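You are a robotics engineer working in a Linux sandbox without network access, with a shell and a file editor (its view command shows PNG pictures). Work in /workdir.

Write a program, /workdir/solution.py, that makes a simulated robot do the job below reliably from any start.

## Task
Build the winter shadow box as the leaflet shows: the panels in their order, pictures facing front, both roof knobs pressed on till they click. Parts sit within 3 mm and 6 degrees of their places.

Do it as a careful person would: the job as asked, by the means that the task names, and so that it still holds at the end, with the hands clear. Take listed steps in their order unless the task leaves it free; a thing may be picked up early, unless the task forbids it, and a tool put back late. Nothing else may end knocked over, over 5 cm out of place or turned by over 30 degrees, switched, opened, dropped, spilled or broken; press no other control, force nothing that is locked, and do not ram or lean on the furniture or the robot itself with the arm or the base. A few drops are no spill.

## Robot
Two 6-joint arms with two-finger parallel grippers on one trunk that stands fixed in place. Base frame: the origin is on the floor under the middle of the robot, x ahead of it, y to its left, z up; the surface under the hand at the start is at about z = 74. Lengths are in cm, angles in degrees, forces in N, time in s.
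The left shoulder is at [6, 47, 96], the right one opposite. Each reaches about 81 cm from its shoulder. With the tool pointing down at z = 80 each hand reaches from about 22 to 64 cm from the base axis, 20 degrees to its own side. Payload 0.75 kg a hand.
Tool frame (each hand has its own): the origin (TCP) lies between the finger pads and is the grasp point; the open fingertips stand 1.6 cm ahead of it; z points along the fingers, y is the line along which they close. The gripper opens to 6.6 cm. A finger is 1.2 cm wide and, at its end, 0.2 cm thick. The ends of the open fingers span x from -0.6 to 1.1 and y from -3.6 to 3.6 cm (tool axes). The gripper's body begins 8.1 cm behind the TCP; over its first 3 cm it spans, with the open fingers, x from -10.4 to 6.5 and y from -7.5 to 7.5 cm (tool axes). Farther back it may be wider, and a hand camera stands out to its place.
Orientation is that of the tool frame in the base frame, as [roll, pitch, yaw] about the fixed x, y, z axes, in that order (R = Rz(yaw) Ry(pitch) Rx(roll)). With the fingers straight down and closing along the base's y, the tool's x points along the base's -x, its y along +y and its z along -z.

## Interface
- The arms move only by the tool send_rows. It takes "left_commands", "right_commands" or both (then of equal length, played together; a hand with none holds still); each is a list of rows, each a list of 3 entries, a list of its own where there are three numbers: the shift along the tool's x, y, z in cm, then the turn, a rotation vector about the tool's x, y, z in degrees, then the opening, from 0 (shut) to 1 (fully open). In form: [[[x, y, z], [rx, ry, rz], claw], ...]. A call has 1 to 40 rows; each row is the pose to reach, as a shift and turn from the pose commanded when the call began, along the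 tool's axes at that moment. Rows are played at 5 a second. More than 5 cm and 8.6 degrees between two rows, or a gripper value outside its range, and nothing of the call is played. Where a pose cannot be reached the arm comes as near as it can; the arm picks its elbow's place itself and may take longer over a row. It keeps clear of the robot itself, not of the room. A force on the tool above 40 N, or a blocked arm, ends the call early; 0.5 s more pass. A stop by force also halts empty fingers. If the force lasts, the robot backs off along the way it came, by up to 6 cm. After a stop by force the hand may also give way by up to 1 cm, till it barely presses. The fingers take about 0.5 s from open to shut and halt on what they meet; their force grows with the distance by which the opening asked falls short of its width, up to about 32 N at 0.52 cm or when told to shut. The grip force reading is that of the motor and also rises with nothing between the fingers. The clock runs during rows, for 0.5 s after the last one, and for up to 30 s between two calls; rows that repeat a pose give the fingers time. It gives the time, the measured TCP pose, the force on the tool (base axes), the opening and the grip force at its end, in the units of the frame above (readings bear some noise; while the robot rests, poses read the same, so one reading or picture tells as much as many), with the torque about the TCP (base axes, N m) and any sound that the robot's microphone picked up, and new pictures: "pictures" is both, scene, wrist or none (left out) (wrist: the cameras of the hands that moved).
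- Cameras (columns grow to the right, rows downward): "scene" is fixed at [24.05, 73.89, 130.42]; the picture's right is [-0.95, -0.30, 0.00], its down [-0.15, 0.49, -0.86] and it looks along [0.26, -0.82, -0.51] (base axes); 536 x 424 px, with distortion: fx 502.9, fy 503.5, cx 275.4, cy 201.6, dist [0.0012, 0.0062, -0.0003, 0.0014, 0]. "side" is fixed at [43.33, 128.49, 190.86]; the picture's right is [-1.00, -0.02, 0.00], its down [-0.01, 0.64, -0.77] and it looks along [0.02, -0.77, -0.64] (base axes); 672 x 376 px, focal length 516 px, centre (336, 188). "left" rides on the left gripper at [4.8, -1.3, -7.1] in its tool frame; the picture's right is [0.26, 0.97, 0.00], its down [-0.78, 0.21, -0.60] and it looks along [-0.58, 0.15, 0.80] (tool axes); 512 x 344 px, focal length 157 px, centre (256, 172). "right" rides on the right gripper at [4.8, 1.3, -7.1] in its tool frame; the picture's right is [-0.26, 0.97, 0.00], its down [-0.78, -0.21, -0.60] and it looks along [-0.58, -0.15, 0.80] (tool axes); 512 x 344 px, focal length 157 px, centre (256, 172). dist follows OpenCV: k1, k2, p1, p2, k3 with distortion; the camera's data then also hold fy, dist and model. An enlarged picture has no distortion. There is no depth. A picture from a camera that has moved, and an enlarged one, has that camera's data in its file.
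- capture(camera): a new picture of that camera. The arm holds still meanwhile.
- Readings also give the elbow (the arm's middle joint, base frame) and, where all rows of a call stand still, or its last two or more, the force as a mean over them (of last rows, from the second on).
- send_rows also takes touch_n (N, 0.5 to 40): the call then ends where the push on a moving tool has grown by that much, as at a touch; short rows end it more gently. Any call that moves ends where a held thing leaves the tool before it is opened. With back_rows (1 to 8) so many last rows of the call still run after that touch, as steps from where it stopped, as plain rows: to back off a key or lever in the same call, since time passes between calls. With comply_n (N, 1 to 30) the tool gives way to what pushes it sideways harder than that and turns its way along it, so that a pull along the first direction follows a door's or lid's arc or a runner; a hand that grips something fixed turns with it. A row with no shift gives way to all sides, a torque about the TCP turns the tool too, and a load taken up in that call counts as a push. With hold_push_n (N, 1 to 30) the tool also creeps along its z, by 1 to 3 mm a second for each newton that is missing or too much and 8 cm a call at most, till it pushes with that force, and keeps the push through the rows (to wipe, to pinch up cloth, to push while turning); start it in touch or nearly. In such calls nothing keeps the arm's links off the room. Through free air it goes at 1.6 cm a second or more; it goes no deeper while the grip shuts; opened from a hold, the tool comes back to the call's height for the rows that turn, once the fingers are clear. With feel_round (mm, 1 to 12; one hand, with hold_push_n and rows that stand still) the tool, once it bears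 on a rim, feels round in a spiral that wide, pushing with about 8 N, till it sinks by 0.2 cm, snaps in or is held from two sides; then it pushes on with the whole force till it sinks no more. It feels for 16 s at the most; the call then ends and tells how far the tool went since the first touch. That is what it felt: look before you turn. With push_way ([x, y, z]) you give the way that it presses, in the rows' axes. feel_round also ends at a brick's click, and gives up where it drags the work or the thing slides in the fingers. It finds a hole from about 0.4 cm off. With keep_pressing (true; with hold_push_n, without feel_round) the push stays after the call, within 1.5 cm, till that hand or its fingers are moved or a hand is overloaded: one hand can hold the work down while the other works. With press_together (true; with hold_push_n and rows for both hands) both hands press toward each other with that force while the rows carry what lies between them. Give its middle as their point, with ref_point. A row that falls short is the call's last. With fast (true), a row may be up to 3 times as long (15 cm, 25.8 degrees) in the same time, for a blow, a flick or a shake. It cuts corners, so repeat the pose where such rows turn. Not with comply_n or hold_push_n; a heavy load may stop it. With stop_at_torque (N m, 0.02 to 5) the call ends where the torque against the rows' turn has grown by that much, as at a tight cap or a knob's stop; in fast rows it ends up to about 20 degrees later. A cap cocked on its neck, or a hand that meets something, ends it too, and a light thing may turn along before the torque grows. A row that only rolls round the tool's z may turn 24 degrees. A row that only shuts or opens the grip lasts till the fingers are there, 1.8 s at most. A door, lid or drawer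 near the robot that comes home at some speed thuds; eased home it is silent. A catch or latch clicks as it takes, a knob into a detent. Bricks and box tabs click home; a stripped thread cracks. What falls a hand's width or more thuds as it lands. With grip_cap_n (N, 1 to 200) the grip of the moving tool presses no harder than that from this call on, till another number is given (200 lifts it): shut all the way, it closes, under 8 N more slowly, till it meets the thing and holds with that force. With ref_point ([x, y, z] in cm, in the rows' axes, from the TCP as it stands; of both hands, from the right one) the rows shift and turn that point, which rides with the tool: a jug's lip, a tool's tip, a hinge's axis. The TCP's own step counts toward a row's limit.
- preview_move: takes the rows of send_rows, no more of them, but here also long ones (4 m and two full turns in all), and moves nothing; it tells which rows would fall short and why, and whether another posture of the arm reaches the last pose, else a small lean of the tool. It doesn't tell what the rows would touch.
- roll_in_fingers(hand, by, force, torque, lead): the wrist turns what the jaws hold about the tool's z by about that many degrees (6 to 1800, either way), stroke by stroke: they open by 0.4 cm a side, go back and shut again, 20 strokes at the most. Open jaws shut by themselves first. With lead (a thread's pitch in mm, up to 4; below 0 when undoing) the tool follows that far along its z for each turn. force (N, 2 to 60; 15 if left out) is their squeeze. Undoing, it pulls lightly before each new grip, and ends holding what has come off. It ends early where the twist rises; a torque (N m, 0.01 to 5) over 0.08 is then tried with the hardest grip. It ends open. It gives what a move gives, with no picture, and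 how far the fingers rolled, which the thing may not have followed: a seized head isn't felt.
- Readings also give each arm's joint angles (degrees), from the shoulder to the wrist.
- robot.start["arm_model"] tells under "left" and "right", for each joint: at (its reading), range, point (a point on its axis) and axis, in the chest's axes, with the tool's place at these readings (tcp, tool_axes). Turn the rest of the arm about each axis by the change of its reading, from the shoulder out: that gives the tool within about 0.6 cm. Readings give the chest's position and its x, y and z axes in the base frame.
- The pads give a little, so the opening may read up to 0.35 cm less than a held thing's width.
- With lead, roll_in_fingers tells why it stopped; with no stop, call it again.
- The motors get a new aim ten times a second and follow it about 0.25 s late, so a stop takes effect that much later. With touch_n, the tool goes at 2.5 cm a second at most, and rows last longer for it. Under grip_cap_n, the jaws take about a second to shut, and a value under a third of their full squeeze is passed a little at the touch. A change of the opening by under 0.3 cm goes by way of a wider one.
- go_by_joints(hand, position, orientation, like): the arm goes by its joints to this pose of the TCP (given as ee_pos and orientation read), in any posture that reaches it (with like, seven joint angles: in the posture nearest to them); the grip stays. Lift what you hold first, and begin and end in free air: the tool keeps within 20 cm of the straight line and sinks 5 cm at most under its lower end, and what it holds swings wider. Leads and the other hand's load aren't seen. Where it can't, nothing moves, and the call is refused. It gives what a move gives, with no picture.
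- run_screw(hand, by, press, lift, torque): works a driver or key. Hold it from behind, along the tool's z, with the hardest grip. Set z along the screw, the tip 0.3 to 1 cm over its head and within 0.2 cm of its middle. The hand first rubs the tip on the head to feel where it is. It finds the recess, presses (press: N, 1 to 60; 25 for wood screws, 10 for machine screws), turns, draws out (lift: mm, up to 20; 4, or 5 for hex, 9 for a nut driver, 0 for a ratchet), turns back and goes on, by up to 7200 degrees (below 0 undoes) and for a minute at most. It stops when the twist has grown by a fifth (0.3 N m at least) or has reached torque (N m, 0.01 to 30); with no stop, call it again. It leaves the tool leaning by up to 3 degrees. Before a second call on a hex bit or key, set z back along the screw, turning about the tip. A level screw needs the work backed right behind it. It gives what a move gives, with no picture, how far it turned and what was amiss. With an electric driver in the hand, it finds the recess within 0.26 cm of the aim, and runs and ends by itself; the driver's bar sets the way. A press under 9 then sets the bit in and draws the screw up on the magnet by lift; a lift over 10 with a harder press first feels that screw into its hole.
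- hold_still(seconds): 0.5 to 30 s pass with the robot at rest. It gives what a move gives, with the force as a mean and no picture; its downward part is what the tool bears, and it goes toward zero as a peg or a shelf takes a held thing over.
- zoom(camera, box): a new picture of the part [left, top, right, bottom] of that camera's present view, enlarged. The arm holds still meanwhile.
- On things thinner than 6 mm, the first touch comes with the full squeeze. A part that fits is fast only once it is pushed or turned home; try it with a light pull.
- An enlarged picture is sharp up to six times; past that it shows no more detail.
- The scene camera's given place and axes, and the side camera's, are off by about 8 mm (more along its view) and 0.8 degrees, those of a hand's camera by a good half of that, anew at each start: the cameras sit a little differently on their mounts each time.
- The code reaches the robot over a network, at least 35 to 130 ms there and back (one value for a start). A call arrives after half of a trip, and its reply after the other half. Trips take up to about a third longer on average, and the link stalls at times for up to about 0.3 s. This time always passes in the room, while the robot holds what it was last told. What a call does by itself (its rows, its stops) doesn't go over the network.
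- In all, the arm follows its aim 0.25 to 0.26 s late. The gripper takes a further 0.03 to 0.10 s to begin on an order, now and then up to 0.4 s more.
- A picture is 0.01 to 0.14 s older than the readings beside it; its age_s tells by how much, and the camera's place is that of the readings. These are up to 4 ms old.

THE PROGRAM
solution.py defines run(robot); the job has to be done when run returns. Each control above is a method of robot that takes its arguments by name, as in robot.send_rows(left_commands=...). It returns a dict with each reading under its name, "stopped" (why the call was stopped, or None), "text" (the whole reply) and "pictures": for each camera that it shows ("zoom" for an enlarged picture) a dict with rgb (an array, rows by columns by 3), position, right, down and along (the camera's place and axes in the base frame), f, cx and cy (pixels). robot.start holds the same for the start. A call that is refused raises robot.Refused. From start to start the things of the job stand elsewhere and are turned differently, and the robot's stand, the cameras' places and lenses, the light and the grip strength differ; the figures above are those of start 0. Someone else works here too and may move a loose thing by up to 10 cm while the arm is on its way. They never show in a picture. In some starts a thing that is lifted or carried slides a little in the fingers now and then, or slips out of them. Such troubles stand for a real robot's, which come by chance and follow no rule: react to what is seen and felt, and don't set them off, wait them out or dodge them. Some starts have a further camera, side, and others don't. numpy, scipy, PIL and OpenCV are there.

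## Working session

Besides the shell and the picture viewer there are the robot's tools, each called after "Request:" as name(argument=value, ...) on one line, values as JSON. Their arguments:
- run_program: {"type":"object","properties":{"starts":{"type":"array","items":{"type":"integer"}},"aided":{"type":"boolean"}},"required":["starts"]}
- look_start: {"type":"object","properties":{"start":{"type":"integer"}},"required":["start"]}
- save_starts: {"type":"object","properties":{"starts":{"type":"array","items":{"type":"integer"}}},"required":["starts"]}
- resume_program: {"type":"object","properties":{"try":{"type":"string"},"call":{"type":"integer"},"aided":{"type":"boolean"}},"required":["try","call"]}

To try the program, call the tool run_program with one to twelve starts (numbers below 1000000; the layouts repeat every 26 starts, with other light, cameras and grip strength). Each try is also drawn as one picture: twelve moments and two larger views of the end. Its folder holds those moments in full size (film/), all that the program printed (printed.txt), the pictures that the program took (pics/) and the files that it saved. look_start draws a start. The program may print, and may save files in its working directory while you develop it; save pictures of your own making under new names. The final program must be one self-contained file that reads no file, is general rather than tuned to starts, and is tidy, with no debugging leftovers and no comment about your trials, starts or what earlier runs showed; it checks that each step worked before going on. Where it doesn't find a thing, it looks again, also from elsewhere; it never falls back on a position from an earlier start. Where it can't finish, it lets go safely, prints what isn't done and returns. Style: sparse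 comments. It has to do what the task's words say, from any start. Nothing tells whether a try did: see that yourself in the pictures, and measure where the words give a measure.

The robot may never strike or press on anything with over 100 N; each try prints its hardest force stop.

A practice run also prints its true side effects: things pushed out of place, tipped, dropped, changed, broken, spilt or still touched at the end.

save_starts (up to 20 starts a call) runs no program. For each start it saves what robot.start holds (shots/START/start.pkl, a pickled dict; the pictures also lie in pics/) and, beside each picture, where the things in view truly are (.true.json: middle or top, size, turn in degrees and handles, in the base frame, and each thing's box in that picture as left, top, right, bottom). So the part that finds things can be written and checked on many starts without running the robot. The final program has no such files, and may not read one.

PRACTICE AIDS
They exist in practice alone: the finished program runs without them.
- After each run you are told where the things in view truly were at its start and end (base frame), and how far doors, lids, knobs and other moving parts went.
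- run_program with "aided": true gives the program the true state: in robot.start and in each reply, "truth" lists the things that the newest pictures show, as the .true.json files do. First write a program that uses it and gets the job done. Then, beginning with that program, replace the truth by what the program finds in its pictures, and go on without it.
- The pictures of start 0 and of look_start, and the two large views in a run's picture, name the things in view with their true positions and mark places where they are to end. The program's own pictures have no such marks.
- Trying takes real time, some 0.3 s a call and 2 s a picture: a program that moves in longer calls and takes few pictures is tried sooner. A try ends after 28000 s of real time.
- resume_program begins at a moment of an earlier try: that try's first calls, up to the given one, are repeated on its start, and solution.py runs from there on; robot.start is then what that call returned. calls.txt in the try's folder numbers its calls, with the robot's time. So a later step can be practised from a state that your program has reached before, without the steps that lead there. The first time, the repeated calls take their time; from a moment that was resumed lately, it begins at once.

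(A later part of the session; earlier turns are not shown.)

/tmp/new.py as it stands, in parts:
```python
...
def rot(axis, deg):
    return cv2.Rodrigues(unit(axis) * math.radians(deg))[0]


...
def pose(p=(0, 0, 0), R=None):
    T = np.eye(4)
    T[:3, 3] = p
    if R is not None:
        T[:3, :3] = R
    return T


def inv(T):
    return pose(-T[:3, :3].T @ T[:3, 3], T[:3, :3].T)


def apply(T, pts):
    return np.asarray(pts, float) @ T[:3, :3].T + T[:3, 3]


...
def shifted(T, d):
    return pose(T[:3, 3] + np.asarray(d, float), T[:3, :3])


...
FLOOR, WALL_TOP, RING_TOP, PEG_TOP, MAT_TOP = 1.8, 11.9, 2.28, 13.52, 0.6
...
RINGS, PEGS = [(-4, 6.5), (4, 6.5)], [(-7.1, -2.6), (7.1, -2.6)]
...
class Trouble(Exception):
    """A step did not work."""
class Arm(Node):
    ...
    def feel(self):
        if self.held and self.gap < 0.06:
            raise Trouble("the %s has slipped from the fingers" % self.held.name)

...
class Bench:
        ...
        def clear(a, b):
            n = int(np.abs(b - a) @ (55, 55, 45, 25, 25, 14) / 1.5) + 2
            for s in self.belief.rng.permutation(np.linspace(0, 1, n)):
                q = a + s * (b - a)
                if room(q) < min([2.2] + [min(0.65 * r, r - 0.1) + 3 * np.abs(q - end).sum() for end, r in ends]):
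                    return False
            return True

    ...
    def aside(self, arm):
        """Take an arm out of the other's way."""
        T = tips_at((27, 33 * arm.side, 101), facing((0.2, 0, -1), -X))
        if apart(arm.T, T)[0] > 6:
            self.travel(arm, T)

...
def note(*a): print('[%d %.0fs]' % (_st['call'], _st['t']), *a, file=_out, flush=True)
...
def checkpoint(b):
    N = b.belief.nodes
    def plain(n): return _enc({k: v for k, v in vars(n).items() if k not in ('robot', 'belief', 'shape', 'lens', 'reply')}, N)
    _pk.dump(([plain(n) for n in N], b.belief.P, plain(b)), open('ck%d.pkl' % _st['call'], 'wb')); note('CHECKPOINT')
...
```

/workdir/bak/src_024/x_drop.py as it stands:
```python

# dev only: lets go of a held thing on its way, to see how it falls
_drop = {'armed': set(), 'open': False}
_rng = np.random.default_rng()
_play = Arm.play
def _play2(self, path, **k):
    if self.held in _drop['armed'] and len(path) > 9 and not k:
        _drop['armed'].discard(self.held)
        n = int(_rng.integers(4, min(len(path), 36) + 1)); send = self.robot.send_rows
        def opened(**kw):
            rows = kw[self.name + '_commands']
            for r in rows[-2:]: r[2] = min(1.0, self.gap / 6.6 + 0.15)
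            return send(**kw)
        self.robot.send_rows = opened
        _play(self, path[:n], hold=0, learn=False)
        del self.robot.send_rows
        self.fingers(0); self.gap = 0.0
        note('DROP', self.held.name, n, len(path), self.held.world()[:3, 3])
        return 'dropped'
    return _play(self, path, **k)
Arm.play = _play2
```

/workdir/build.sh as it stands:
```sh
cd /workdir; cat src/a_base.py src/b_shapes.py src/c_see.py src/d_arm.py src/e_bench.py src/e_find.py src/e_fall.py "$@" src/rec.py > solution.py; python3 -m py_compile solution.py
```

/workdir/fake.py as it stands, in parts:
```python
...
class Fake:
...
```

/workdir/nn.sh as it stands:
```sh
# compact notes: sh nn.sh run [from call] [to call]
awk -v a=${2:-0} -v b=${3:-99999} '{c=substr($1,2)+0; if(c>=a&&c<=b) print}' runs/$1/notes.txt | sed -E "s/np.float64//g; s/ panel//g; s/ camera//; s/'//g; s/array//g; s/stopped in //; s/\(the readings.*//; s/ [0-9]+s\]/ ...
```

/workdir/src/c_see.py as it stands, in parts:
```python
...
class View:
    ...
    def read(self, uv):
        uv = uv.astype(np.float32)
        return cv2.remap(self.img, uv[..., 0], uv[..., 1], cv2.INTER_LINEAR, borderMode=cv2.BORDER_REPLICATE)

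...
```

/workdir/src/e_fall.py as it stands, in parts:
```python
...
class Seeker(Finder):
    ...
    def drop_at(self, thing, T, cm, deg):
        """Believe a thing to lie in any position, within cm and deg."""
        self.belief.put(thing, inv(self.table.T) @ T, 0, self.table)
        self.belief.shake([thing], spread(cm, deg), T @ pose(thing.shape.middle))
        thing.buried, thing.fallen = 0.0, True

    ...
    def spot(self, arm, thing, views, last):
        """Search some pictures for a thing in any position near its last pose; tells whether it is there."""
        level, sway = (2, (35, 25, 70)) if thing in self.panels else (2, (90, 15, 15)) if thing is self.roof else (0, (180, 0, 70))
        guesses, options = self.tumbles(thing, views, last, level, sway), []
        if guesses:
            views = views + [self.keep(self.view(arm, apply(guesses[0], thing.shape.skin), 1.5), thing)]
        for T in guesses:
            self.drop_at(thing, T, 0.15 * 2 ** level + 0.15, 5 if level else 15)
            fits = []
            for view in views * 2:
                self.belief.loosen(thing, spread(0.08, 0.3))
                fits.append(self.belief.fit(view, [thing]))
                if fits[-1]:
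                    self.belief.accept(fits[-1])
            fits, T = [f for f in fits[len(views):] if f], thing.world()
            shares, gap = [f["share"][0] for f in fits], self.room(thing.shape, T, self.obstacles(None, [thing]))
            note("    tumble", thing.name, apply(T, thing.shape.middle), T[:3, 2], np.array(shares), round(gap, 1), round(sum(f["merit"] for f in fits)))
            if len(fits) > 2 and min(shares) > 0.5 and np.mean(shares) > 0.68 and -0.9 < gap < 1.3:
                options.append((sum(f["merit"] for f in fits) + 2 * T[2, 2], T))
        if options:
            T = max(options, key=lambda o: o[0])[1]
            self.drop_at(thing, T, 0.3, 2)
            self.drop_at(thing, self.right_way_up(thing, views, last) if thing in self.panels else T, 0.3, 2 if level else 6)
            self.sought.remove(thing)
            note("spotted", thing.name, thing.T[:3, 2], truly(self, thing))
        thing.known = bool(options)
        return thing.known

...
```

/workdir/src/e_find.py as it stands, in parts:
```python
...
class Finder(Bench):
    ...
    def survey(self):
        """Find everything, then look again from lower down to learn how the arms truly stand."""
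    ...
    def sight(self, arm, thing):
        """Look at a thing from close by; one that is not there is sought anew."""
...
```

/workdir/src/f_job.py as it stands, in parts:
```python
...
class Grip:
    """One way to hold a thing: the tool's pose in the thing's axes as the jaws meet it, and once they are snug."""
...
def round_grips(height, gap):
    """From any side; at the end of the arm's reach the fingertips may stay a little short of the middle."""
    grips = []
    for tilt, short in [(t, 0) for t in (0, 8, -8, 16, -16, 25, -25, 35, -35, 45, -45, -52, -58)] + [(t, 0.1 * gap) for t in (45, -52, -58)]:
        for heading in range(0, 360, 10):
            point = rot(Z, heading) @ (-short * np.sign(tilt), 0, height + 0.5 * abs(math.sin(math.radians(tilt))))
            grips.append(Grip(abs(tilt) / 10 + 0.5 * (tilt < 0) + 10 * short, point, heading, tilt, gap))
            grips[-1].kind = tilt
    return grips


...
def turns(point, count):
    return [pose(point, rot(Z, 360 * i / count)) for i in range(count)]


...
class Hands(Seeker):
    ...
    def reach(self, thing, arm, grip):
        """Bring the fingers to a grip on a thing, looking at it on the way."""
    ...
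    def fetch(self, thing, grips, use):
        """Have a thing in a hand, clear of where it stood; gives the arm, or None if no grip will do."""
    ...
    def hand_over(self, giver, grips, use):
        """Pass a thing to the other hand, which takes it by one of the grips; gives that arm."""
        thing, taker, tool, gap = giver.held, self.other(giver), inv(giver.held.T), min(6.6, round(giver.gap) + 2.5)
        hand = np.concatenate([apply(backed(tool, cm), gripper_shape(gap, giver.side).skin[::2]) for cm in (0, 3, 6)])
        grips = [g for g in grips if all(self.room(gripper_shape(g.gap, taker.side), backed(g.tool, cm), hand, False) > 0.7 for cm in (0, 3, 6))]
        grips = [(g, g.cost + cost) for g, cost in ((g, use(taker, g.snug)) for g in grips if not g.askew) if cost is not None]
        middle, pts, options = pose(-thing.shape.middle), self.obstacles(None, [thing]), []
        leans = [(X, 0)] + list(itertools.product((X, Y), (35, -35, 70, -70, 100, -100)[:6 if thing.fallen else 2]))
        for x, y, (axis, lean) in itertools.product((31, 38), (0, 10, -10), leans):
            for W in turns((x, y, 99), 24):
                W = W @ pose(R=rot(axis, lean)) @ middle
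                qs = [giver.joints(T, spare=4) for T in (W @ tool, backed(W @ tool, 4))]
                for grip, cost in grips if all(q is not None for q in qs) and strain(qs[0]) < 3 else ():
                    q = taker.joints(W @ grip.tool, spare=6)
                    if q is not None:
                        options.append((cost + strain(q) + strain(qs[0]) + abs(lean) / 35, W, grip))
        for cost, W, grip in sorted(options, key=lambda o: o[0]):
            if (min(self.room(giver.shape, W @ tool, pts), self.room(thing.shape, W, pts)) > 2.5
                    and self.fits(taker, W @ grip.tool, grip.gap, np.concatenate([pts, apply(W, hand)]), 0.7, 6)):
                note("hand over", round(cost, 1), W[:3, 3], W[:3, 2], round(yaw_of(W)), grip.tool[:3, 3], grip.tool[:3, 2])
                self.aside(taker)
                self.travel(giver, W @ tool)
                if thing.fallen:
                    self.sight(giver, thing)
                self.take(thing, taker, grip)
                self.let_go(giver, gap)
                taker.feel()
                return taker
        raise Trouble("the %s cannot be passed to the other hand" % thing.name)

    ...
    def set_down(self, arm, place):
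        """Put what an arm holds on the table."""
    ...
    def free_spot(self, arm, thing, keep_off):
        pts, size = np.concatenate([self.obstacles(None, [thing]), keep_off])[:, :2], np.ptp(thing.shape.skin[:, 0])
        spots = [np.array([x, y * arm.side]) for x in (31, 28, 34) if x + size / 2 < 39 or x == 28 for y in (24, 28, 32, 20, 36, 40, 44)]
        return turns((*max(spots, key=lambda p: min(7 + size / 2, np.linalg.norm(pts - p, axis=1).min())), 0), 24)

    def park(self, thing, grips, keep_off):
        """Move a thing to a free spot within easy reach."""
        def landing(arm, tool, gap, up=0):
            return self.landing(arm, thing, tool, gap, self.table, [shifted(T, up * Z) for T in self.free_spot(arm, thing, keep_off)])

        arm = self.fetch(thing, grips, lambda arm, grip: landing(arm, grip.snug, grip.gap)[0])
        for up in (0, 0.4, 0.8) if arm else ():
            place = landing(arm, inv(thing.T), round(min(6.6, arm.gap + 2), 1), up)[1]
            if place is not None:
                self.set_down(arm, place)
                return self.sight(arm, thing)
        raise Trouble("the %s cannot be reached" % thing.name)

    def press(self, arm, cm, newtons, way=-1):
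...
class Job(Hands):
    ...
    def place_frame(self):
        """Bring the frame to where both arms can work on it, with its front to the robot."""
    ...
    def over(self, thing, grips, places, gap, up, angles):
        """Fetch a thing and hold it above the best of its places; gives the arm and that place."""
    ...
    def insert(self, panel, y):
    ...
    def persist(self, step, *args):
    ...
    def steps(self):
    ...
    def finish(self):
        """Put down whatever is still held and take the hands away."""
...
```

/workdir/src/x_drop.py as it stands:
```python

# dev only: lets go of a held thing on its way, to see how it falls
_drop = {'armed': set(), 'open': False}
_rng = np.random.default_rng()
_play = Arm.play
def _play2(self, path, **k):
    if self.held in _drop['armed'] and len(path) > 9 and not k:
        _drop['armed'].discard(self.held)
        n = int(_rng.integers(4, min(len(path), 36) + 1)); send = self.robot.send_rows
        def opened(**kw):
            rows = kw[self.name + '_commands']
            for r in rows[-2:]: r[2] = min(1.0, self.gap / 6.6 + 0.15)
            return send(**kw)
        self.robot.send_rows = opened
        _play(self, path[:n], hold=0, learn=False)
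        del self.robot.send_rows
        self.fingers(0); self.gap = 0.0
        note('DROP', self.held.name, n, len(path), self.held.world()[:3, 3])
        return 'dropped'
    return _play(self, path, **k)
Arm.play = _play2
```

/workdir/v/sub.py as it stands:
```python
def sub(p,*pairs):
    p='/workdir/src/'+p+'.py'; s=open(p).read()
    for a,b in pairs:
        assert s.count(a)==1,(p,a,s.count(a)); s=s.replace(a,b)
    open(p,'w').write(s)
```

```bash
cd /workdir && for a in "119 100 135" "145 55 90" "146 120 150" "212 125 160"; do set -- $a; echo "== $1"; W=200 sh nn.sh 023_start$1 $2 $3 | grep -E "DROP|spotted|choose|TROUBLE|tumble" | head -14; done; cat v/fd.py; cat src/rec.py
```

```text
== 119
 103 DROP tea light 19 27 41.08 .95 98.83 
 103 TROUBLE the tea light has slipped from the fingers
 112 tumble tea light 51.25 1.48 77.25 .71 -.13 .69 .77 .63 .58 -.1 35
 112 tumble tea light 51.25 1.47 77.27 .71 -.14 .69 .76 .65 .58 -.1 36
 112 tumble tea light 51.4 1.75 76.54 .97 .2 -.1 .38 .65 .57 -.1 29
 112 tumble tea light 50.62 2.2 77.78 -.1 .54 .84 .57 .41 .3 -.0 5
 112 tumble tea light 37.61 2.49 75.01 .41 .3 .86 -1.3 0
 112 tumble tea light 38.1 5.06 75.15 .19 -.43 .88 -1.1 0
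 116 tumble tea light 49.83 1.71 75.97 -.7 .12 -.7 .79 .7 .89 .74 -.1 58
 116 tumble tea light 51.21 1.47 77.3 .7 -.11 .7 .77 .63 .65 .64 -.1 43
 116 tumble tea light 49.83 1.72 75.97 -.7 .12 -.7 .78 .71 .88 .72 -.1 56
 116 tumble tea light 49.83 1.71 75.96 -.7 .12 -.7 .79 .71 .89 .74 -.1 58
 116 tumble tea light 49.83 1.71 75.96 -.7 .12 -.7 .79 .71 .9 .74 -.1 58
 116 tumble tea light 51.21 1.47 77.31 .7 -.11 .7 .83 .62 .65 .65 -.1 44
== 145
 58 DROP tea light 22 22 37.65 4.05 78.58 
 58 TROUBLE the tea light has slipped from the fingers
 67 tumble tea light 44.9 -.91 75.93 .99 .13 .04 .71 .84 .66 .2 50
 67 tumble tea light 44.9 -.89 75.96 .99 .13 .04 .73 .83 .66 .2 49
 67 tumble tea light 44.9 -.9 75.95 .99 .13 .04 .71 .82 .67 .3 49
 67 tumble tea light 44.91 -.95 75.89 .99 .13 .04 .71 .8 .67 .2 47
 67 tumble tea light 42.98 -1.13 75.89 -.99 -.13 -.04 .54 .72 .59 .3 30
 67 tumble tea light 44.9 -.88 75.97 .99 .13 .04 .75 .84 .68 .4 51
 67 spotted tea light .99 .13 .04 | 44.9 -.9 76. -82 T 45.1 -.8 75.8 101.0 91 
 67 choose tea light None
 67 choose tea light None
 67 TROUBLE the tea light cannot be reached
 67 choose tea light None
 67 choose tea light None
== 146
 124 DROP tea light 21 25 40.39 -4.39 88.13 
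 124 TROUBLE the tea light has slipped from the fingers
 134 tumble tea light 44.23 -3.47 76.36 -.22 0. .98 .5 .83 .88 .4 63
 134 tumble tea light 44.23 -3.47 76.36 -.22 0. .98 .48 .82 .88 .4 62
 134 tumble tea light 44.5 -3.93 75.08 .16 -.59 -.79 .52 .75 .72 -.4 48
 134 tumble tea light 44.12 -2.79 76.68 -.22 .56 .8 .57 .65 .6 .1 36
 134 tumble tea light 44.49 -3.93 75.09 .16 -.59 -.79 .54 .78 .72 -.3 49
 134 tumble tea light 44.52 -3.9 75.13 .2 -.58 -.79 .53 .72 .7 -.4 44
 134 spotted tea light .16 -.59 -.79 | 44.5 -3.9 75.1 -162 T 44.1 -3.4 76.2 145.0 12 
 134 choose tea light None
 134 choose tea light None
 134 TROUBLE the tea light cannot be reached
 134 choose tea light None
 134 choose tea light None
== 212
 129 DROP tea light 19 23 37.27 1.83 86.55 
 129 TROUBLE the tea light has slipped from the fingers
 138 tumble tea light 45.57 6.16 76.04 .34 .63 -.7 .79 .83 .78 .1 58
 138 tumble tea light 44.91 4.95 77.37 -.35 -.63 .7 .65 .8 .78 .3 56
 138 tumble tea light 45.59 6.18 76.01 .35 .62 -.7 .73 .83 .78 .1 57
 138 tumble tea light 44.91 4.95 77.37 -.35 -.63 .7 .65 .8 .76 .3 54
 138 tumble tea light 44.91 4.95 77.38 -.35 -.63 .7 .65 .8 .78 .4 56
 138 tumble tea light 44.91 4.99 77.31 -.36 -.62 .7 .62 .79 .76 .3 54
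 138 spotted tea light -.35 -.63 .7 | 44.9 5. 77.4 147 T 45.0 6.1 75.9 98.0 133 
 138 choose tea light left 3.2 .68 -.81 2.23 -.27 .32 -.91 0 -56. -24. 48. 29. 69. -158. 
import sys,time; sys.path.insert(0,'/workdir/v')
from fallen import *
G=load(); res={}; np.set_printoptions(precision=1,suppress=True)
for i in (0,1): res.update(pickle.load(open('/tmp/res_panel%d.pkl'%i,'rb')))
class Done(Exception): pass
log=[]
G.note=lambda *a: log.append(a)
for e in list(cases())[int(sys.argv[1])::2]:
    T=res.get((e['run'],e['idx']))
    if T is None: continue
    job,arm,v=state(G,e['run'],*e['calls'][-1]); th=job.things[e['idx']]; job.drop_at(th,T,.3,2); t0=time.time(); log.clear()
    job.sought=[n for n in job.sought if n is not th]
    def take(t,a,g):
        if t.parent in job.arms: raise Done('passed')
        a.gap=1.1 if g.gap>2.4 else .13; job.belief.put(t,G.inv(g.snug),0,a); a.held=t; job.rests[t]=[]; return np.eye(4)
    def enter(*a): raise Done('direct')
    job.take=take; job.enter=enter; job.rise=job.aside=job.travel=job.look=job.watch=lambda *a,**k:None
    try: job.insert(th,G.GROOVES[job.panels.index(th)])
    except (Done,G.Trouble) as d: r=d
    c=[l for l in log if l[0]=='choose'][0][2]; h=[l for l in log if l[0]=='hand over']
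    print(e['run'][-3:],e['name'][:4],'t%.0f'%np.degrees(np.arccos(T[2,2])),G.apply(T,th.shape.middle),'%.0fs'%(time.time()-t0), c and c[:4],r,h and h[0][1:4])

import pickle as _pk, time as _tm, traceback as _tb, os as _os
np.set_printoptions(precision=2, suppress=True, linewidth=200)
_out = open('notes.txt', 'w'); _st = {'call': 0, 't': 0, 'n': 0}
def note(*a): print('[%d %.0fs]' % (_st['call'], _st['t']), *a, file=_out, flush=True)
_fit = Belief.fit
def _fit2(self, view, things):
    b = _fit(self, view, things)
    if getattr(self, 'quiet', 0): return b
    im = np.ascontiguousarray(view.rgb[..., ::-1])
    if b:
        for u, w, k in zip(b['S']['uv'], b['fit'], b['S']['kind']):
            if k != LINE: cv2.circle(im, tuple(np.round(u * 8).astype(int).tolist()), 7, (0, 255, 0) if w > .3 else (255, 0, 255), -1, cv2.LINE_AA, 3)
    cv2.putText(im, '%d %s' % (_st['call'], view.camera.name[:5]), (4, 14), 0, .5, (0, 0, 255), 2)
    cv2.imwrite('o%04d.jpg' % _st['call'], im); return b
Belief.fit = _fit2
class _Rec:
    def __init__(s, r):
        s._r = r; s.start = r.start; s.Refused = r.Refused; s.log = [('start', {}, s._pack(r.start))]
    def _pack(s, d):
        d = dict(d); d['pictures'] = {k: {**v, 'rgb': cv2.imencode('.png', v['rgb'])[1]} for k, v in d.get('pictures', {}).items()}
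        return d
    def __getattr__(s, n):
        f = getattr(s._r, n)
        def g(**k):
            _st['call'] += 1
            try: d = f(**k)
            except s._r.Refused as e:
                s.log.append((n, k, 'REFUSED ' + str(e))); note('REFUSED', e); raise
            _st['t'] = d.get('time', _st['t'])
            if d.get('truth'): _st['truth'] = d['truth']
            if d.get('stopped'): note('STOP', d['stopped'][:150])
            for key in d:
                if 'sound' in key or 'hear' in key: note('SOUND', key, d[key])
            s.log.append((n, k, s._pack(d))); return d
        return g
_run = run
def run(robot):
    r = _Rec(robot); t = _tm.process_time(); w = _tm.time()
    try: _run(r)
    except Exception: open('trace.txt','w').write(_tb.format_exc()); print(_tb.format_exc()[-700:])
    finally:
        _pk.dump(r.log, open('log.pkl', 'wb')); print('cpu %.0f wall %.0f' % (_tm.process_time() - t, _tm.time() - w))
def truly(b, node):
    T = _st.get('truth') or []
    key = {'tea light': 'light', 'frame': 'frame', 'roof': 'roof board'}.get(node.name, node.name)
    c = corners_of(node); mid = apply(node.world(), (0, 0, node.shape.corners[..., 2].max() / 2))
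    t = min((t for t in T if key in t['name']), key=lambda t: np.linalg.norm(mid - t['centre']), default=None)
    return ('|', mid.round(1), round(yaw_of(node.world()))) + (('T', t['centre'], t['yaw'], t['tilt']) if t else ())
def _enc(v, N):
    if isinstance(v, Node): return ('node', N.index(v))
    if isinstance(v, dict): return {_enc(k, N): _enc(x, N) for k, x in v.items()}
    return type(v)(_enc(x, N) for x in v) if isinstance(v, (list, set, tuple)) else v
def _dec(v, N):
    if isinstance(v, tuple) and len(v) == 2 and isinstance(v[0], str) and v[0] == 'node': return N[v[1]]
    if isinstance(v, dict): return {_dec(k, N): _dec(x, N) for k, x in v.items()}
    return type(v)(_dec(x, N) for x in v) if isinstance(v, (list, set, tuple)) else v
def checkpoint(b):
    N = b.belief.nodes
    def plain(n): return _enc({k: v for k, v in vars(n).items() if k not in ('robot', 'belief', 'shape', 'lens', 'reply')}, N)
    _pk.dump(([plain(n) for n in N], b.belief.P, plain(b)), open('ck%d.pkl' % _st['call'], 'wb')); note('CHECKPOINT')
def restore(b, S, call):
    N = b.belief.nodes; _st['call'] = call
    for n, d in zip(N + [b], S[0] + [S[2]]): vars(n).update(_dec(d, N))
    b.belief.P = S[1]
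    for a in b.arms: a.read({**b.robot.start, 'pictures': {}})
```

```bash
cd /workdir && W=210 sh nn.sh 023_start210 285 345 | grep -v -E "tumble|cand|  fit" | head -60
```

```text
 285 rise 3.2 -.08 .01 3.03 -.2 -.6 -8.8 .15
 285 use .4512743369406907
 286 SOUND heard thud
 287 DROP fir 9 17 32.06 8.17 92.1 
 287 TROUBLE the fir has slipped from the fingers
 292 look left {board .94 frame .77 sky .73 mountain .74 tower .87 cottage .89 tea light .94 knob .88} 
 294 look left {board .89 frame .81 roof .71 sky .72 mountain .86 tower .88 cottage .82 tea light .83} 
 295 spotted fir -1. -.08 0. | 34.3 14.7 74.1 -85 T 34.0 14.8 74.1 -85.0 90 
 295 choose fir left 13.0 -.42 1.95 9.4 0. -1. -0. 0 -54. -48. 96. 0. 43. -150. 
 297 look left {board .79 frame .85 fir .92} 
 299 look left {board .76 frame .87 fir .94} 
 301 reach fir .11 .08 -.03 
 303 STOP row 1 left hand : the force on the tool passed its limit at 40 N 
 303 gap 1.55 -4.57 6.93 14.66 .0
 304 rise 13.6 .03 .04 13.42 1.2 -1.3 -8.5 1.07
 305 look left {board .9 frame .74 fir .85} 
 305 snug 1.07 .11 .47 -.02 -.32 .05 .16 
 305 use None
 305 hand over 1.5 31. -7.13 94.9 0. -.57 .82 0 2.76 -0. 10.12 -.57 0. -.82 
 308 look left {frame .72 fir .83} 
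 310 look right {board .84 frame .78 sky .87 mountain .72 fir .76 tea light .73} 
 312 look right {board .83 frame .8 fir .72 tea light .73} 
 314 reach fir 0. .03 -.11 
 315 gap .15 .67 .22 5.14 33.0
 318 TROUBLE no free way for the right arm
 318 use .4898950755925986
 318 TROUBLE no free way for the right arm
 318 use .4898950755925986
 318 TROUBLE no free way for the right arm
 318 use .4898950755925986
 318 TROUBLE no free way for the right arm
 318 FAILED fir no free way for the right arm
 321 look right {board .93 frame .91 fir .89} 
 327 look right {board .94} MISSED fir 
 328 look right {board .93 roof .74} MISSED fir 
```

```bash
cd /workdir && W=210 sh nn.sh 023_start212 330 420 | grep -v -E "tumble|cand|  fit" | head -70
```

```text
 330 gap .14 -9.66 -2.75 3.25 25.5
 331 rise 3.2 .04 .1 3.36 -.5 .3 -7.9 .14
 331 use .5499999999999997
 332 SOUND heard thud
 333 DROP mountain 8 19 50.27 -10.27 90.22 
 333 TROUBLE the mountain has slipped from the fingers
 338 look right {board .9 roof .72 tower .82 fir .51 snowman .76 arch .66 knob .95} MISSED cottage 
 341 look right {board .87 roof .56 tower .91 fir .75 snowman .78 arch .72 knob .91} MISSED cottage 
 342 spotted mountain -.19 -.01 .98 | 53.8 -13.9 79.3 -89 T 53.1 -14.1 79.5 -89.0 11 
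 342 choose mountain right .1 .82 -0. 10.64 -.26 0. -.97 0 32. -40. 64. 10. 52. 111. 
 344 look right {board .86 frame .62 mountain .81 snowman .9} MISSED cottage 
 346 look right {board .85 frame .6 mountain .77 snowman .91} MISSED cottage 
 349 reach mountain -.09 .13 -.03 
 351 gap .54 -7.51 -4.54 4.08 25.9
 352 rise 12.1 .04 -.01 11.95 .5 .3 -7.8 .4
 353 rise 12.1 -.06 -.08 12.65 .4 .9 -8.4 .4
 354 rise 12.1 .07 -.13 13.63 0. -.6 -6.6 .4
 355 rise 12.1 -.02 -.14 14.19 -.5 .5 -7.1 .4
 356 rise 12.1 .09 -.25 14.77 1. .7 -7.2 .4
 357 rise 12.1 .05 -.18 15.61 -7.8 -5.5 -6.1 .4
 358 look right {board .9 frame .87 mountain .85 snowman .97 tea light .86} MISSED cottage sky 
 358 snug .4 -.14 .1 .71 -.24 3.2 .08 
 358 use .2499999999999999
 359 watch 40 30 25
 361 look left {frame .91 sky .73 mountain .92} 
 362 look right {frame .8 sky .54 mountain .85 tea light .56} 
 362 feet .01 .05 4. .1 .13 5.43 -.48 -.14 8.49 | 31.4 -0. 95.6 -89 T 30.8 -.1 95.6 -89.0 6 
 364 align 0 .21 .05 3.45 .25 .13 3.77 .48 .05 3.58 -> .08 .24 -.11 .08 .21 -.14 .05 .18 -.12 
 365 look left {frame .87 sky .8 mountain .94} 
 366 look right {frame .72 sky .41 mountain .83 tea light .63} 
 366 feet 0. .18 .45 .05 .16 1.53 -.47 -.13 8.46 | 31.5 .1 91.8 -89 T 30.9 .0 91.8 -89.0 5 
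 368 align 0 .2 .18 -.1 .2 .16 -.14 .17 .14 -.12 -> .05 .11 .05 .05 .06 .03 .03 .06 .04 
 369 enter -.28 .12 .23 -.26 .15 .36 -.16 .08 .28 2.8 8.9 8.4 
 370 enter -.38 -.02 .88 -.37 -.06 1.14 -.17 -.18 1. -7. -9.9 2. 
 371 look left {sky .74 mountain .88} MISSED frame 
 372 look right {mountain .84 tea light .82} MISSED sky frame 
 373 look left {frame .59 sky .71 mountain .87} 
 374 look right {mountain .79 tea light .71} MISSED sky frame 
 374 feet .63 -.05 -.53 .74 .01 -2.22 -.48 -.15 8.6 | 31.1 -.1 89.4 -88 T 30.7 -.2 89.8 -89.0 8 
 377 align 0 .83 -.05 -1.08 .89 .01 -3.89 -1.33 -.27 -2.54 -> .06 -.13 .09 .06 -.09 -.01 -.02 -.08 .04 
 378 look left {frame .9 sky .77 mountain .9} 
 379 look right {frame .74 sky .46 mountain .84 tea light .69} 
 379 feet -.21 -.23 .35 -.05 -.36 2.38 -.53 -.13 8.51 | 31.2 -.3 92.2 -89 T 30.6 -.3 92.2 -89.0 9 
 382 align 0 -.01 -.23 -.2 .1 -.36 .71 .76 -.09 .17 -> -.04 -.11 -.01 -.04 -.11 -.01 -.04 -.07 -.01 
 383 enter -.16 -0. .35 -.15 .07 .44 -.08 .05 .39 2.2 3. 7.8 
 384 enter -.46 .02 .77 -.45 0. 1.1 -.19 -.09 .92 -7.1 -7.4 3.4 
 385 look left {frame .6 sky .71 mountain .91} 
 386 look right {frame .58 mountain .8 tea light .69} MISSED sky 
 386 feet .52 -.15 -.45 .61 .03 -1.98 -.88 -.15 8.2 | 31.3 -.2 89.6 -89 T 30.8 -.2 89.8 -89.0 7 
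 389 align 0 .72 -.15 -1. .77 .03 -3.64 -1.32 -.04 -2.35 -> .09 -.03 -.05 .11 .01 .16 .26 .03 .04 
 390 look left {frame .89 sky .71 mountain .89} 
 391 look right {frame .74 mountain .86 tea light .73} MISSED sky 
 391 feet -.25 .06 .09 -.08 -.22 2.13 -.66 -.13 8.44 | 31.4 -.5 91.9 -89 T 30.8 -.4 92.0 -89.0 9 
 394 align 0 -.05 .06 -.46 .07 -.22 .46 .73 -.09 -.09 -> -.01 .01 -.04 -.01 -.01 -.02 .01 -.02 -.03 
 395 enter -.24 .05 .23 -.22 .06 .37 -.12 .02 .29 2.7 4.5 8. 
 396 enter -.38 .06 .76 -.37 0. 1.05 -.15 -.09 .89 -6. -6.7 4.4 
 397 look left {frame .66 sky .63 mountain .89 tea light .84} 
 398 look right {frame .56 mountain .79 tea light .65} MISSED sky 
 398 feet .47 -.08 -.62 .55 .03 -2. -.88 -.15 8.19 | 31.4 -.4 89.5 -90 T 30.8 -.4 89.7 -90.0 6 
 401 align 0 .67 -.08 -1.17 .7 .03 -3.66 -1.27 -.06 -2.44 -> .07 .03 .05 .08 .03 .18 .18 .01 .1 
 402 look left {frame .89 sky .7 mountain .88} 
 403 look right {frame .66 mountain .87 tea light .7} MISSED sky 
 403 feet -.17 .05 .1 -0. -.16 2.16 -.75 -.13 8.4 | 31.5 -.7 91.9 -90 T 30.9 -.6 92.0 -90.0 10 
 406 align 0 .03 .05 -.45 .15 -.16 .5 .83 -.09 -.07 -> -.07 -.05 -.1 -.06 -.03 -.09 -.06 -.02 -.1 
 406 TROUBLE the mountain does not enter its groove
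 407 rise 1.6 .02 -.16 1.42 .4 .3 -7.9 .38
 408 rise 1.6 .11 -.07 2.16 .9 .8 -7.9 .38
 409 rise 1.6 .03 -.13 2.79 .7 .5 -7.8 .38
 410 rise 1.6 .02 -.1 3.71 .8 -.7 -7.1 .38
 411 rise 1.6 -.01 -.01 4.38 -.5 -.5 -7.9 .38
```

```bash
cd /workdir && for r in 019 024 025; do for d in runs/${r}_*; do W=200 sh nn.sh $(basename $d) | awk '/ feet /{print "" > "/dev/null"} / snug /{print $3}' ; done; done | sort | uniq -c | sort -k2 | tail -8
python3 - <<'E'
exec(open('v/sub.py').read())
sub('f_job',
('''    """From any side; at the end of the arm's reach the fingertips may stay a little short of the middle."""
    grips = []
    for tilt, short in [(t, 0) for t in (0, 8, -8, 16, -16, 25, -25, 35, -35, 45, -45, -52, -58)] + [(t, 0.1 * gap) for t in (45, -52, -58)]:
        for heading in range(0, 360, 10):
            point = rot(Z, heading) @ (-short * np.sign(tilt), 0, height + 0.5 * abs(math.sin(math.radians(tilt))))
            grips.append(Grip(abs(tilt) / 10 + 0.5 * (tilt < 0) + 10 * short, point, heading, tilt, gap))
            grips[-1].kind = tilt
    return grips
''','''    """From any side. The fingertips may stay short of the middle at the end of the arm's reach, and pass it on a thing that lies."""
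    ways = [(t, 0) for t in (0, 8, -8, 16, -16, 25, -25, 35, -35, 45, -45, -52, -58)] + [(t, 0.1 * gap) for t in (45, -52, -58)]
    ways += [(side * t, -0.08 * gap) for t in range(70, 131, 15) for side in (1, -1)]
    grips = []
    for (tilt, short), heading in itertools.product(ways, range(0, 360, 10)):
        rise = 0.5 * abs(math.sin(math.radians(tilt))) if short >= 0 else 0.2 + 0.4 * math.cos(math.radians(tilt - 180)) * (abs(tilt) > 90)
        point = rot(Z, heading) @ (-short * np.sign(tilt), 0, height + rise)
        grips.append(Grip(abs(tilt) / 10 + 0.5 * (tilt < 0) + 10 * abs(short), point, heading, tilt, gap))
        grips[-1].kind = tilt
    return grips
'''),
('''        """Move a thing to a free spot within easy reach."""
        def landing(arm, tool, gap, up=0):
            return self.landing(arm, thing, tool, gap, self.table, [shifted(T, up * Z) for T in self.free_spot(arm, thing, keep_off)])

        arm = self.fetch(thing, grips, lambda arm, grip: landing(arm, grip.snug, grip.gap)[0])
        for up in (0, 0.4, 0.8) if arm else ():
            place = landing(arm, inv(thing.T), round(min(6.6, arm.gap + 2), 1), up)[1]
            if place is not None:
                self.set_down(arm, place)
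                return self.sight(arm, thing)
        raise Trouble("the %s cannot be reached" % thing.name)
''','''        """Move a thing to a free spot within easy reach; one that has fallen over is left to tip onto its foot."""
        def landing(arm, tool, gap, ups=(0,)):
            spots = self.free_spot(arm, thing, keep_off)
            for lean, up in itertools.product(range(0, 1 + 84 * thing.fallen, 12), ups):
                tipped = pose(R=rot(np.cross(Z, tool[:3, 2]), lean))
                tipped[2, 3] = up - apply(tipped, thing.shape.skin)[:, 2].min()
                cost, place = self.landing(arm, thing, tool, gap, self.table, [T @ tipped for T in spots])
                if place is not None:
                    return cost + lean / 10, place
            return None, None

        arm = self.fetch(thing, grips, lambda arm, grip: landing(arm, grip.snug, grip.gap)[0])
        place = arm and landing(arm, inv(thing.T), round(min(6.6, arm.gap + 2), 1), (0, 0.4, 0.8))[1]
        if place is None:
            raise Trouble("the %s cannot be reached" % thing.name)
        self.set_down(arm, place)
        thing.fallen = place[2, 2] < 0.9
        self.sight(arm, thing)
'''),
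('''                taker.feel()
                return taker''','''                taker.feel()
                self.aside(giver)
                return taker'''))
sub('e_fall',
('min(shares) > 0.5 and','min(shares) > 0.45 and'),
('+ 2 * T[2, 2], T))','+ 3 * (T[2, 2] > 0.85), T))'))
E
grep -n "rise = " src/f_job.py; cat v/fa.sh; cat dryall.sh; sed -n 1,80p fake.py
```

```text
     14 .14
     17 .15
     16 .16
     18 .17
      5 .18
      6 .19
      4 .2
      1 .22
47:        rise = 0.5 * abs(math.sin(math.radians(tilt))) if short >= 0 else 0.2 + 0.4 * math.cos(math.radians(tilt - 180)) * (abs(tilt) > 90)
export OMP_NUM_THREADS=1 OPENBLAS_NUM_THREADS=1; python3 v/fa.py $1 0 > /tmp/o0 & python3 v/fa.py $1 1 > /tmp/o1; wait; cat /tmp/o0 /tmp/o1; python3 -c "
import cv2,numpy as np; cv2.imwrite('/tmp/p.png',np.vstack([cv2.imread('/tmp/p%d.png'%i) for i in (0,1)]))"
seq 0 25 | xargs -P2 -I{} sh -c 'python3 fake.py {} TROUBLE > /tmp/dry{}.out 2>&1; echo {} $(grep -v -E "^cpu|is built" /tmp/dry{}.out | tail -6 | cut -c1-90) $(grep -o "choose [a-z ]* (.[a-z]*., np.float64([0-9.]*)" /tmp/dry{}/notes.txt | sed "s/.*(//; s/)//" | sort -n | tail -1)' | tr '\n' ';'
# kinematic dry run without pictures: checks the planning code
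import pickle,sys,os,numpy as np,time
D='/tmp/dry'+sys.argv[1]; os.makedirs(D,exist_ok=True)
from tab import truth
st=int(sys.argv[1]); start=pickle.load(open(f'shots/{st}/start.pkl','rb')); start['truth']=truth(st)
src=open('solution.py').read(); os.chdir(D); G={}; exec(src,G); globals().update({k:v for k,v in G.items() if not k.startswith('__')})
class Fake:
    class Refused(Exception): pass
    def __init__(s):
        s.start=start; s.r={k:v for k,v in start.items() if k!='truth'}; s.r['pictures']={}; s.C={h:tool_reading(start,h) for h in SIDE}; s.q={h:None for h in SIDE}
    def send_rows(s,**k):
        for h,sd in SIDE.items():
            rows=k.get(h+'_commands')
            if not rows: continue
            assert len(rows)<=40; prev=np.eye(4)
            for a in rows:
                T=step(np.r_[a[0],np.radians(a[1])]); d=apart(prev,T); assert d[0]<5 and d[1]<8.6,d; prev=T
            sh=np.array([6,47*sd,96.]); q=s.q[h] if s.q[h] is not None else joints_for(sh,s.C[h],np.array([-.7*sd,-1,1,0,1,0]))
            for a in rows:
                c=joints_for(sh,s.C[h]@step(np.r_[a[0],np.radians(a[1])]),q)
                if c is not None: q=np.clip(q,c-lag(q,np.ones(6)),c-lag(q,-np.ones(6)))
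            s.C[h]=s.C[h]@prev; s.q[h]=q; T=links(sh,q)[0]; q=np.degrees(q)
            s.r=dict(s.r); s.r[h+'_ee_pos']=T[:3,3].tolist(); s.r[h+'_orientation']=Rotation.from_matrix(T[:3,:3]).as_euler('xyz',degrees=True).tolist()
            s.r[h+'_joint angles']=[-sd*q[0],q[1]+78.7,0,q[2]+11.3,-sd*q[3],q[4],-sd*q[5]]; s.r[h+'_finger_gap']=6.6*a[2] or G.get('W',.13);s.r['heard']='snap' if G.get('W')==1.7 else ''; s.r['time']+=.2*len(rows)+.5
        return s.r
    def capture(s,**k): return s.r
    zoom=capture
exec(open('/workdir/src/x_truth.py').read(),G)
G['Finder'].survey=lambda s:G['from_truth'](s,start['truth'])
G["Bench"].look=lambda s,a,p=None,m=1,t=None:{n:1 for n in s.things}
_take=G['Hands'].take
def take(s,t,a,g):
    G['W']={'frame':1.78,'tea light':3.6,'knob':1.7,'roof':1.45 if g.gap<6 else 5.55}.get(t.name,.13); return _take(s,t,a,g)
G['Hands'].take=take
G['run'](Fake())
print(''.join(l.replace('array','').replace('np.float64','').replace(' ','').replace('\n','')[:170]+'\n' for l in open('notes.txt') if any(w in l for w in sys.argv[2:])))
```

```bash
cd /workdir && python3 - <<'E'
exec(open('v/sub.py').read())
sub('f_job',
('''        rise = 0.5 * abs(math.sin(math.radians(tilt))) if short >= 0 else 0.2 + 0.4 * math.cos(math.radians(tilt - 180)) * (abs(tilt) > 90)
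        point = rot(Z, heading) @ (-short * np.sign(tilt), 0, height + rise)
''','''        point = rot(Z, heading) @ (-short * np.sign(tilt), 0, height + 0.5 * abs(math.sin(math.radians(tilt))))
'''))
E
cat > v/lt.py <<'E'
# dry planning for a light lying in given ways: python3 v/lt.py
import sys,re
src=open('/workdir/fake.py').read().split("G['run'](Fake())")[0]
sys.argv=['x','2']; sys.path.insert(0,'/workdir'); exec(src)
import time
rng=np.random.default_rng(0); log=[]
G['note']=lambda *a: log.append(a)
for k in range(14):
    job=Job(Fake()); job.survey(); job.place_frame()
    L=job.lights[0] if k<10 else job.knobs[0]; tilt=(133,90)[k%2] if k<10 else (90,170)[k%2]; az=rng.uniform(0,360); p=(rng.uniform(42,58),rng.uniform(-6,6),0)
    T=pose(p,rot(Z,az)@rot(Y,tilt)); T[2,3]=74.6-apply(T,L.shape.skin)[:,2].min(); job.drop_at(L,T,.3,2); log.clear(); t=time.time()
    sd=job.set_down; leans=[]
    def set_down(a,pl): leans.append(round(np.degrees(np.arccos(pl[2,2])))); sd(a,pl)
    job.set_down=set_down
    try: r=job.over(L,round_grips(*((.75,6.2) if k<10 else (.6,4.2))),turns((*RINGS[0],FLOOR),24),4.9,3.5,((35,35),)) and 'ok'
    except Trouble as e: r=e
    print(L.name,tilt,round(az),np.round(p[:2]),r,leans,'%.0fs'%(time.time()-t),[(l[2][0],l[2][1],round(np.degrees(np.arccos(-l[2][3][2])))) if l[2] else None for l in log if l[0]=='choose'])
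E
sh build.sh src/f_job.py && OMP_NUM_THREADS=1 python3 v/lt.py
```

```text
tea light 133 229 [46. -6.] ok [48] 3s [None, ('right', np.float64(21.0), 100), ('right', np.float64(2.4), 16)]
tea light 90 6 [55.  5.] the tea light cannot be reached [] 1s [None, None]
tea light 133 218 [54.  1.] ok [36] 2s [None, ('right', np.float64(18.6), 85), ('right', np.float64(2.4), 16)]
tea light 90 337 [55. -6.] ok [60] 2s [None, ('right', np.float64(25.5), 115), ('right', np.float64(2.4), 16)]
tea light 133 309 [43.  3.] ok [36] 2s [None, ('right', np.float64(17.6), 85), ('right', np.float64(2.4), 16)]
tea light 90 63 [56.  0.] ok [84] 2s [None, ('right', np.float64(27.4), 130), ('right', np.float64(2.4), 16)]
tea light 133 108 [49. -6.] ok [48] 2s [None, ('left', np.float64(20.5), 100), ('left', np.float64(2.1), 8)]
tea light 90 45 [53.  2.] ok [72] 2s [None, ('right', np.float64(27.3), 130), ('right', np.float64(2.4), 16)]
tea light 133 222 [48.  6.] ok [48] 3s [None, ('right', np.float64(20.2), 100), ('right', np.float64(2.4), 16)]
tea light 90 353 [53.  2.] ok [72] 3s [None, ('left', np.float64(29.5), 115), ('left', np.float64(2.2), 0)]
knob 90 248 [48. -4.] ok [] 1s [('right', np.float64(23.9), 52)]
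knob 170 260 [50. -2.] ok [72] 2s [None, ('right', np.float64(27.3), 130), ('right', np.float64(2.4), 16)]
knob 90 175 [56.  5.] the knob cannot be reached [] 1s [None, None]
knob 170 129 [51. -2.] ok [84] 2s [None, ('right', np.float64(24.8), 130), ('right', np.float64(2.4), 16)]
```

```bash
cd /workdir && python3 - <<'E'
exec(open('v/sub.py').read())
sub('f_job',('range(70, 131, 15)','range(70, 161, 15)'),('1 + 84 * thing.fallen','1 + 108 * thing.fallen'))
E
cat > src/x_exp5.py <<'E'

# dev only: the lights are let go on their way, up to twice each
def run(robot):
    job = Job(robot)
    for step in job.steps():
        checkpoint(job); note('STEP', step[0])
        if 'panel' in step[0]: break
        if step[0].startswith('tea'): _drop['armed'] = {step[2]}
        try: job.persist(*step[1:])
        except Trouble as t:
            print('FAILED', step[0], t); note('FAILED', step[0], t); job.finish()
            if not step[0].startswith('tea'): break
    job.finish()
E
sh build.sh src/f_job.py && OMP_NUM_THREADS=1 python3 v/lt.py | cut -c1-70; sh dryall.sh; sh build.sh src/f_job.py src/x_drop.py src/x_exp5.py
```

```text
tea light 133 229 [46. -6.] ok [48] 5s [None, ('right', np.float64(21.
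tea light 90 6 [55.  5.] the tea light cannot be reached [] 1s [None, 
tea light 133 218 [54.  1.] ok [36] 3s [None, ('right', np.float64(18.
tea light 90 337 [55. -6.] ok [60] 2s [None, ('right', np.float64(25.5
tea light 133 309 [43.  3.] ok [36] 2s [None, ('right', np.float64(17.
tea light 90 63 [56.  0.] ok [84] 3s [None, ('right', np.float64(27.4)
tea light 133 108 [49. -6.] ok [48] 3s [None, ('left', np.float64(20.5
tea light 90 45 [53.  2.] ok [72] 2s [None, ('right', np.float64(27.3)
tea light 133 222 [48.  6.] ok [48] 3s [None, ('right', np.float64(20.
tea light 90 353 [53.  2.] ok [72] 3s [None, ('left', np.float64(29.5)
knob 90 248 [48. -4.] ok [] 1s [('right', np.float64(23.9), 52)]
knob 170 260 [50. -2.] ok [84] 2s [None, ('right', np.float64(26.0), 1
knob 90 175 [56.  5.] the knob cannot be reached [] 1s [None, None]
knob 170 129 [51. -2.] ok [84] 3s [None, ('right', np.float64(24.8), 1
0 7.1;1 7.1;2 7.1;3 7.3;4 7.1;5 15.8;6 7.9;7 7.1;8 7.1;9 7.1;10 7.6;11 8.0;12 11.4;13 7.1;14 9.3;15 13.8;17 7.0;16 13.2;18 7.1;19 7.1;20 7.1;21 7.1;22 7.1;23 11.2;24 7.8;25 8.3;
```

```bash
cd /workdir && python3 - <<'E'
exec(open('v/sub.py').read())
sub('f_job',('range(70, 161, 15)','range(70, 131, 15)'),('1 + 108 * thing.fallen','1 + 84 * thing.fallen'))
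E
sh build.sh src/f_job.py src/x_drop.py src/x_exp5.py
```

```text
(no output)
```

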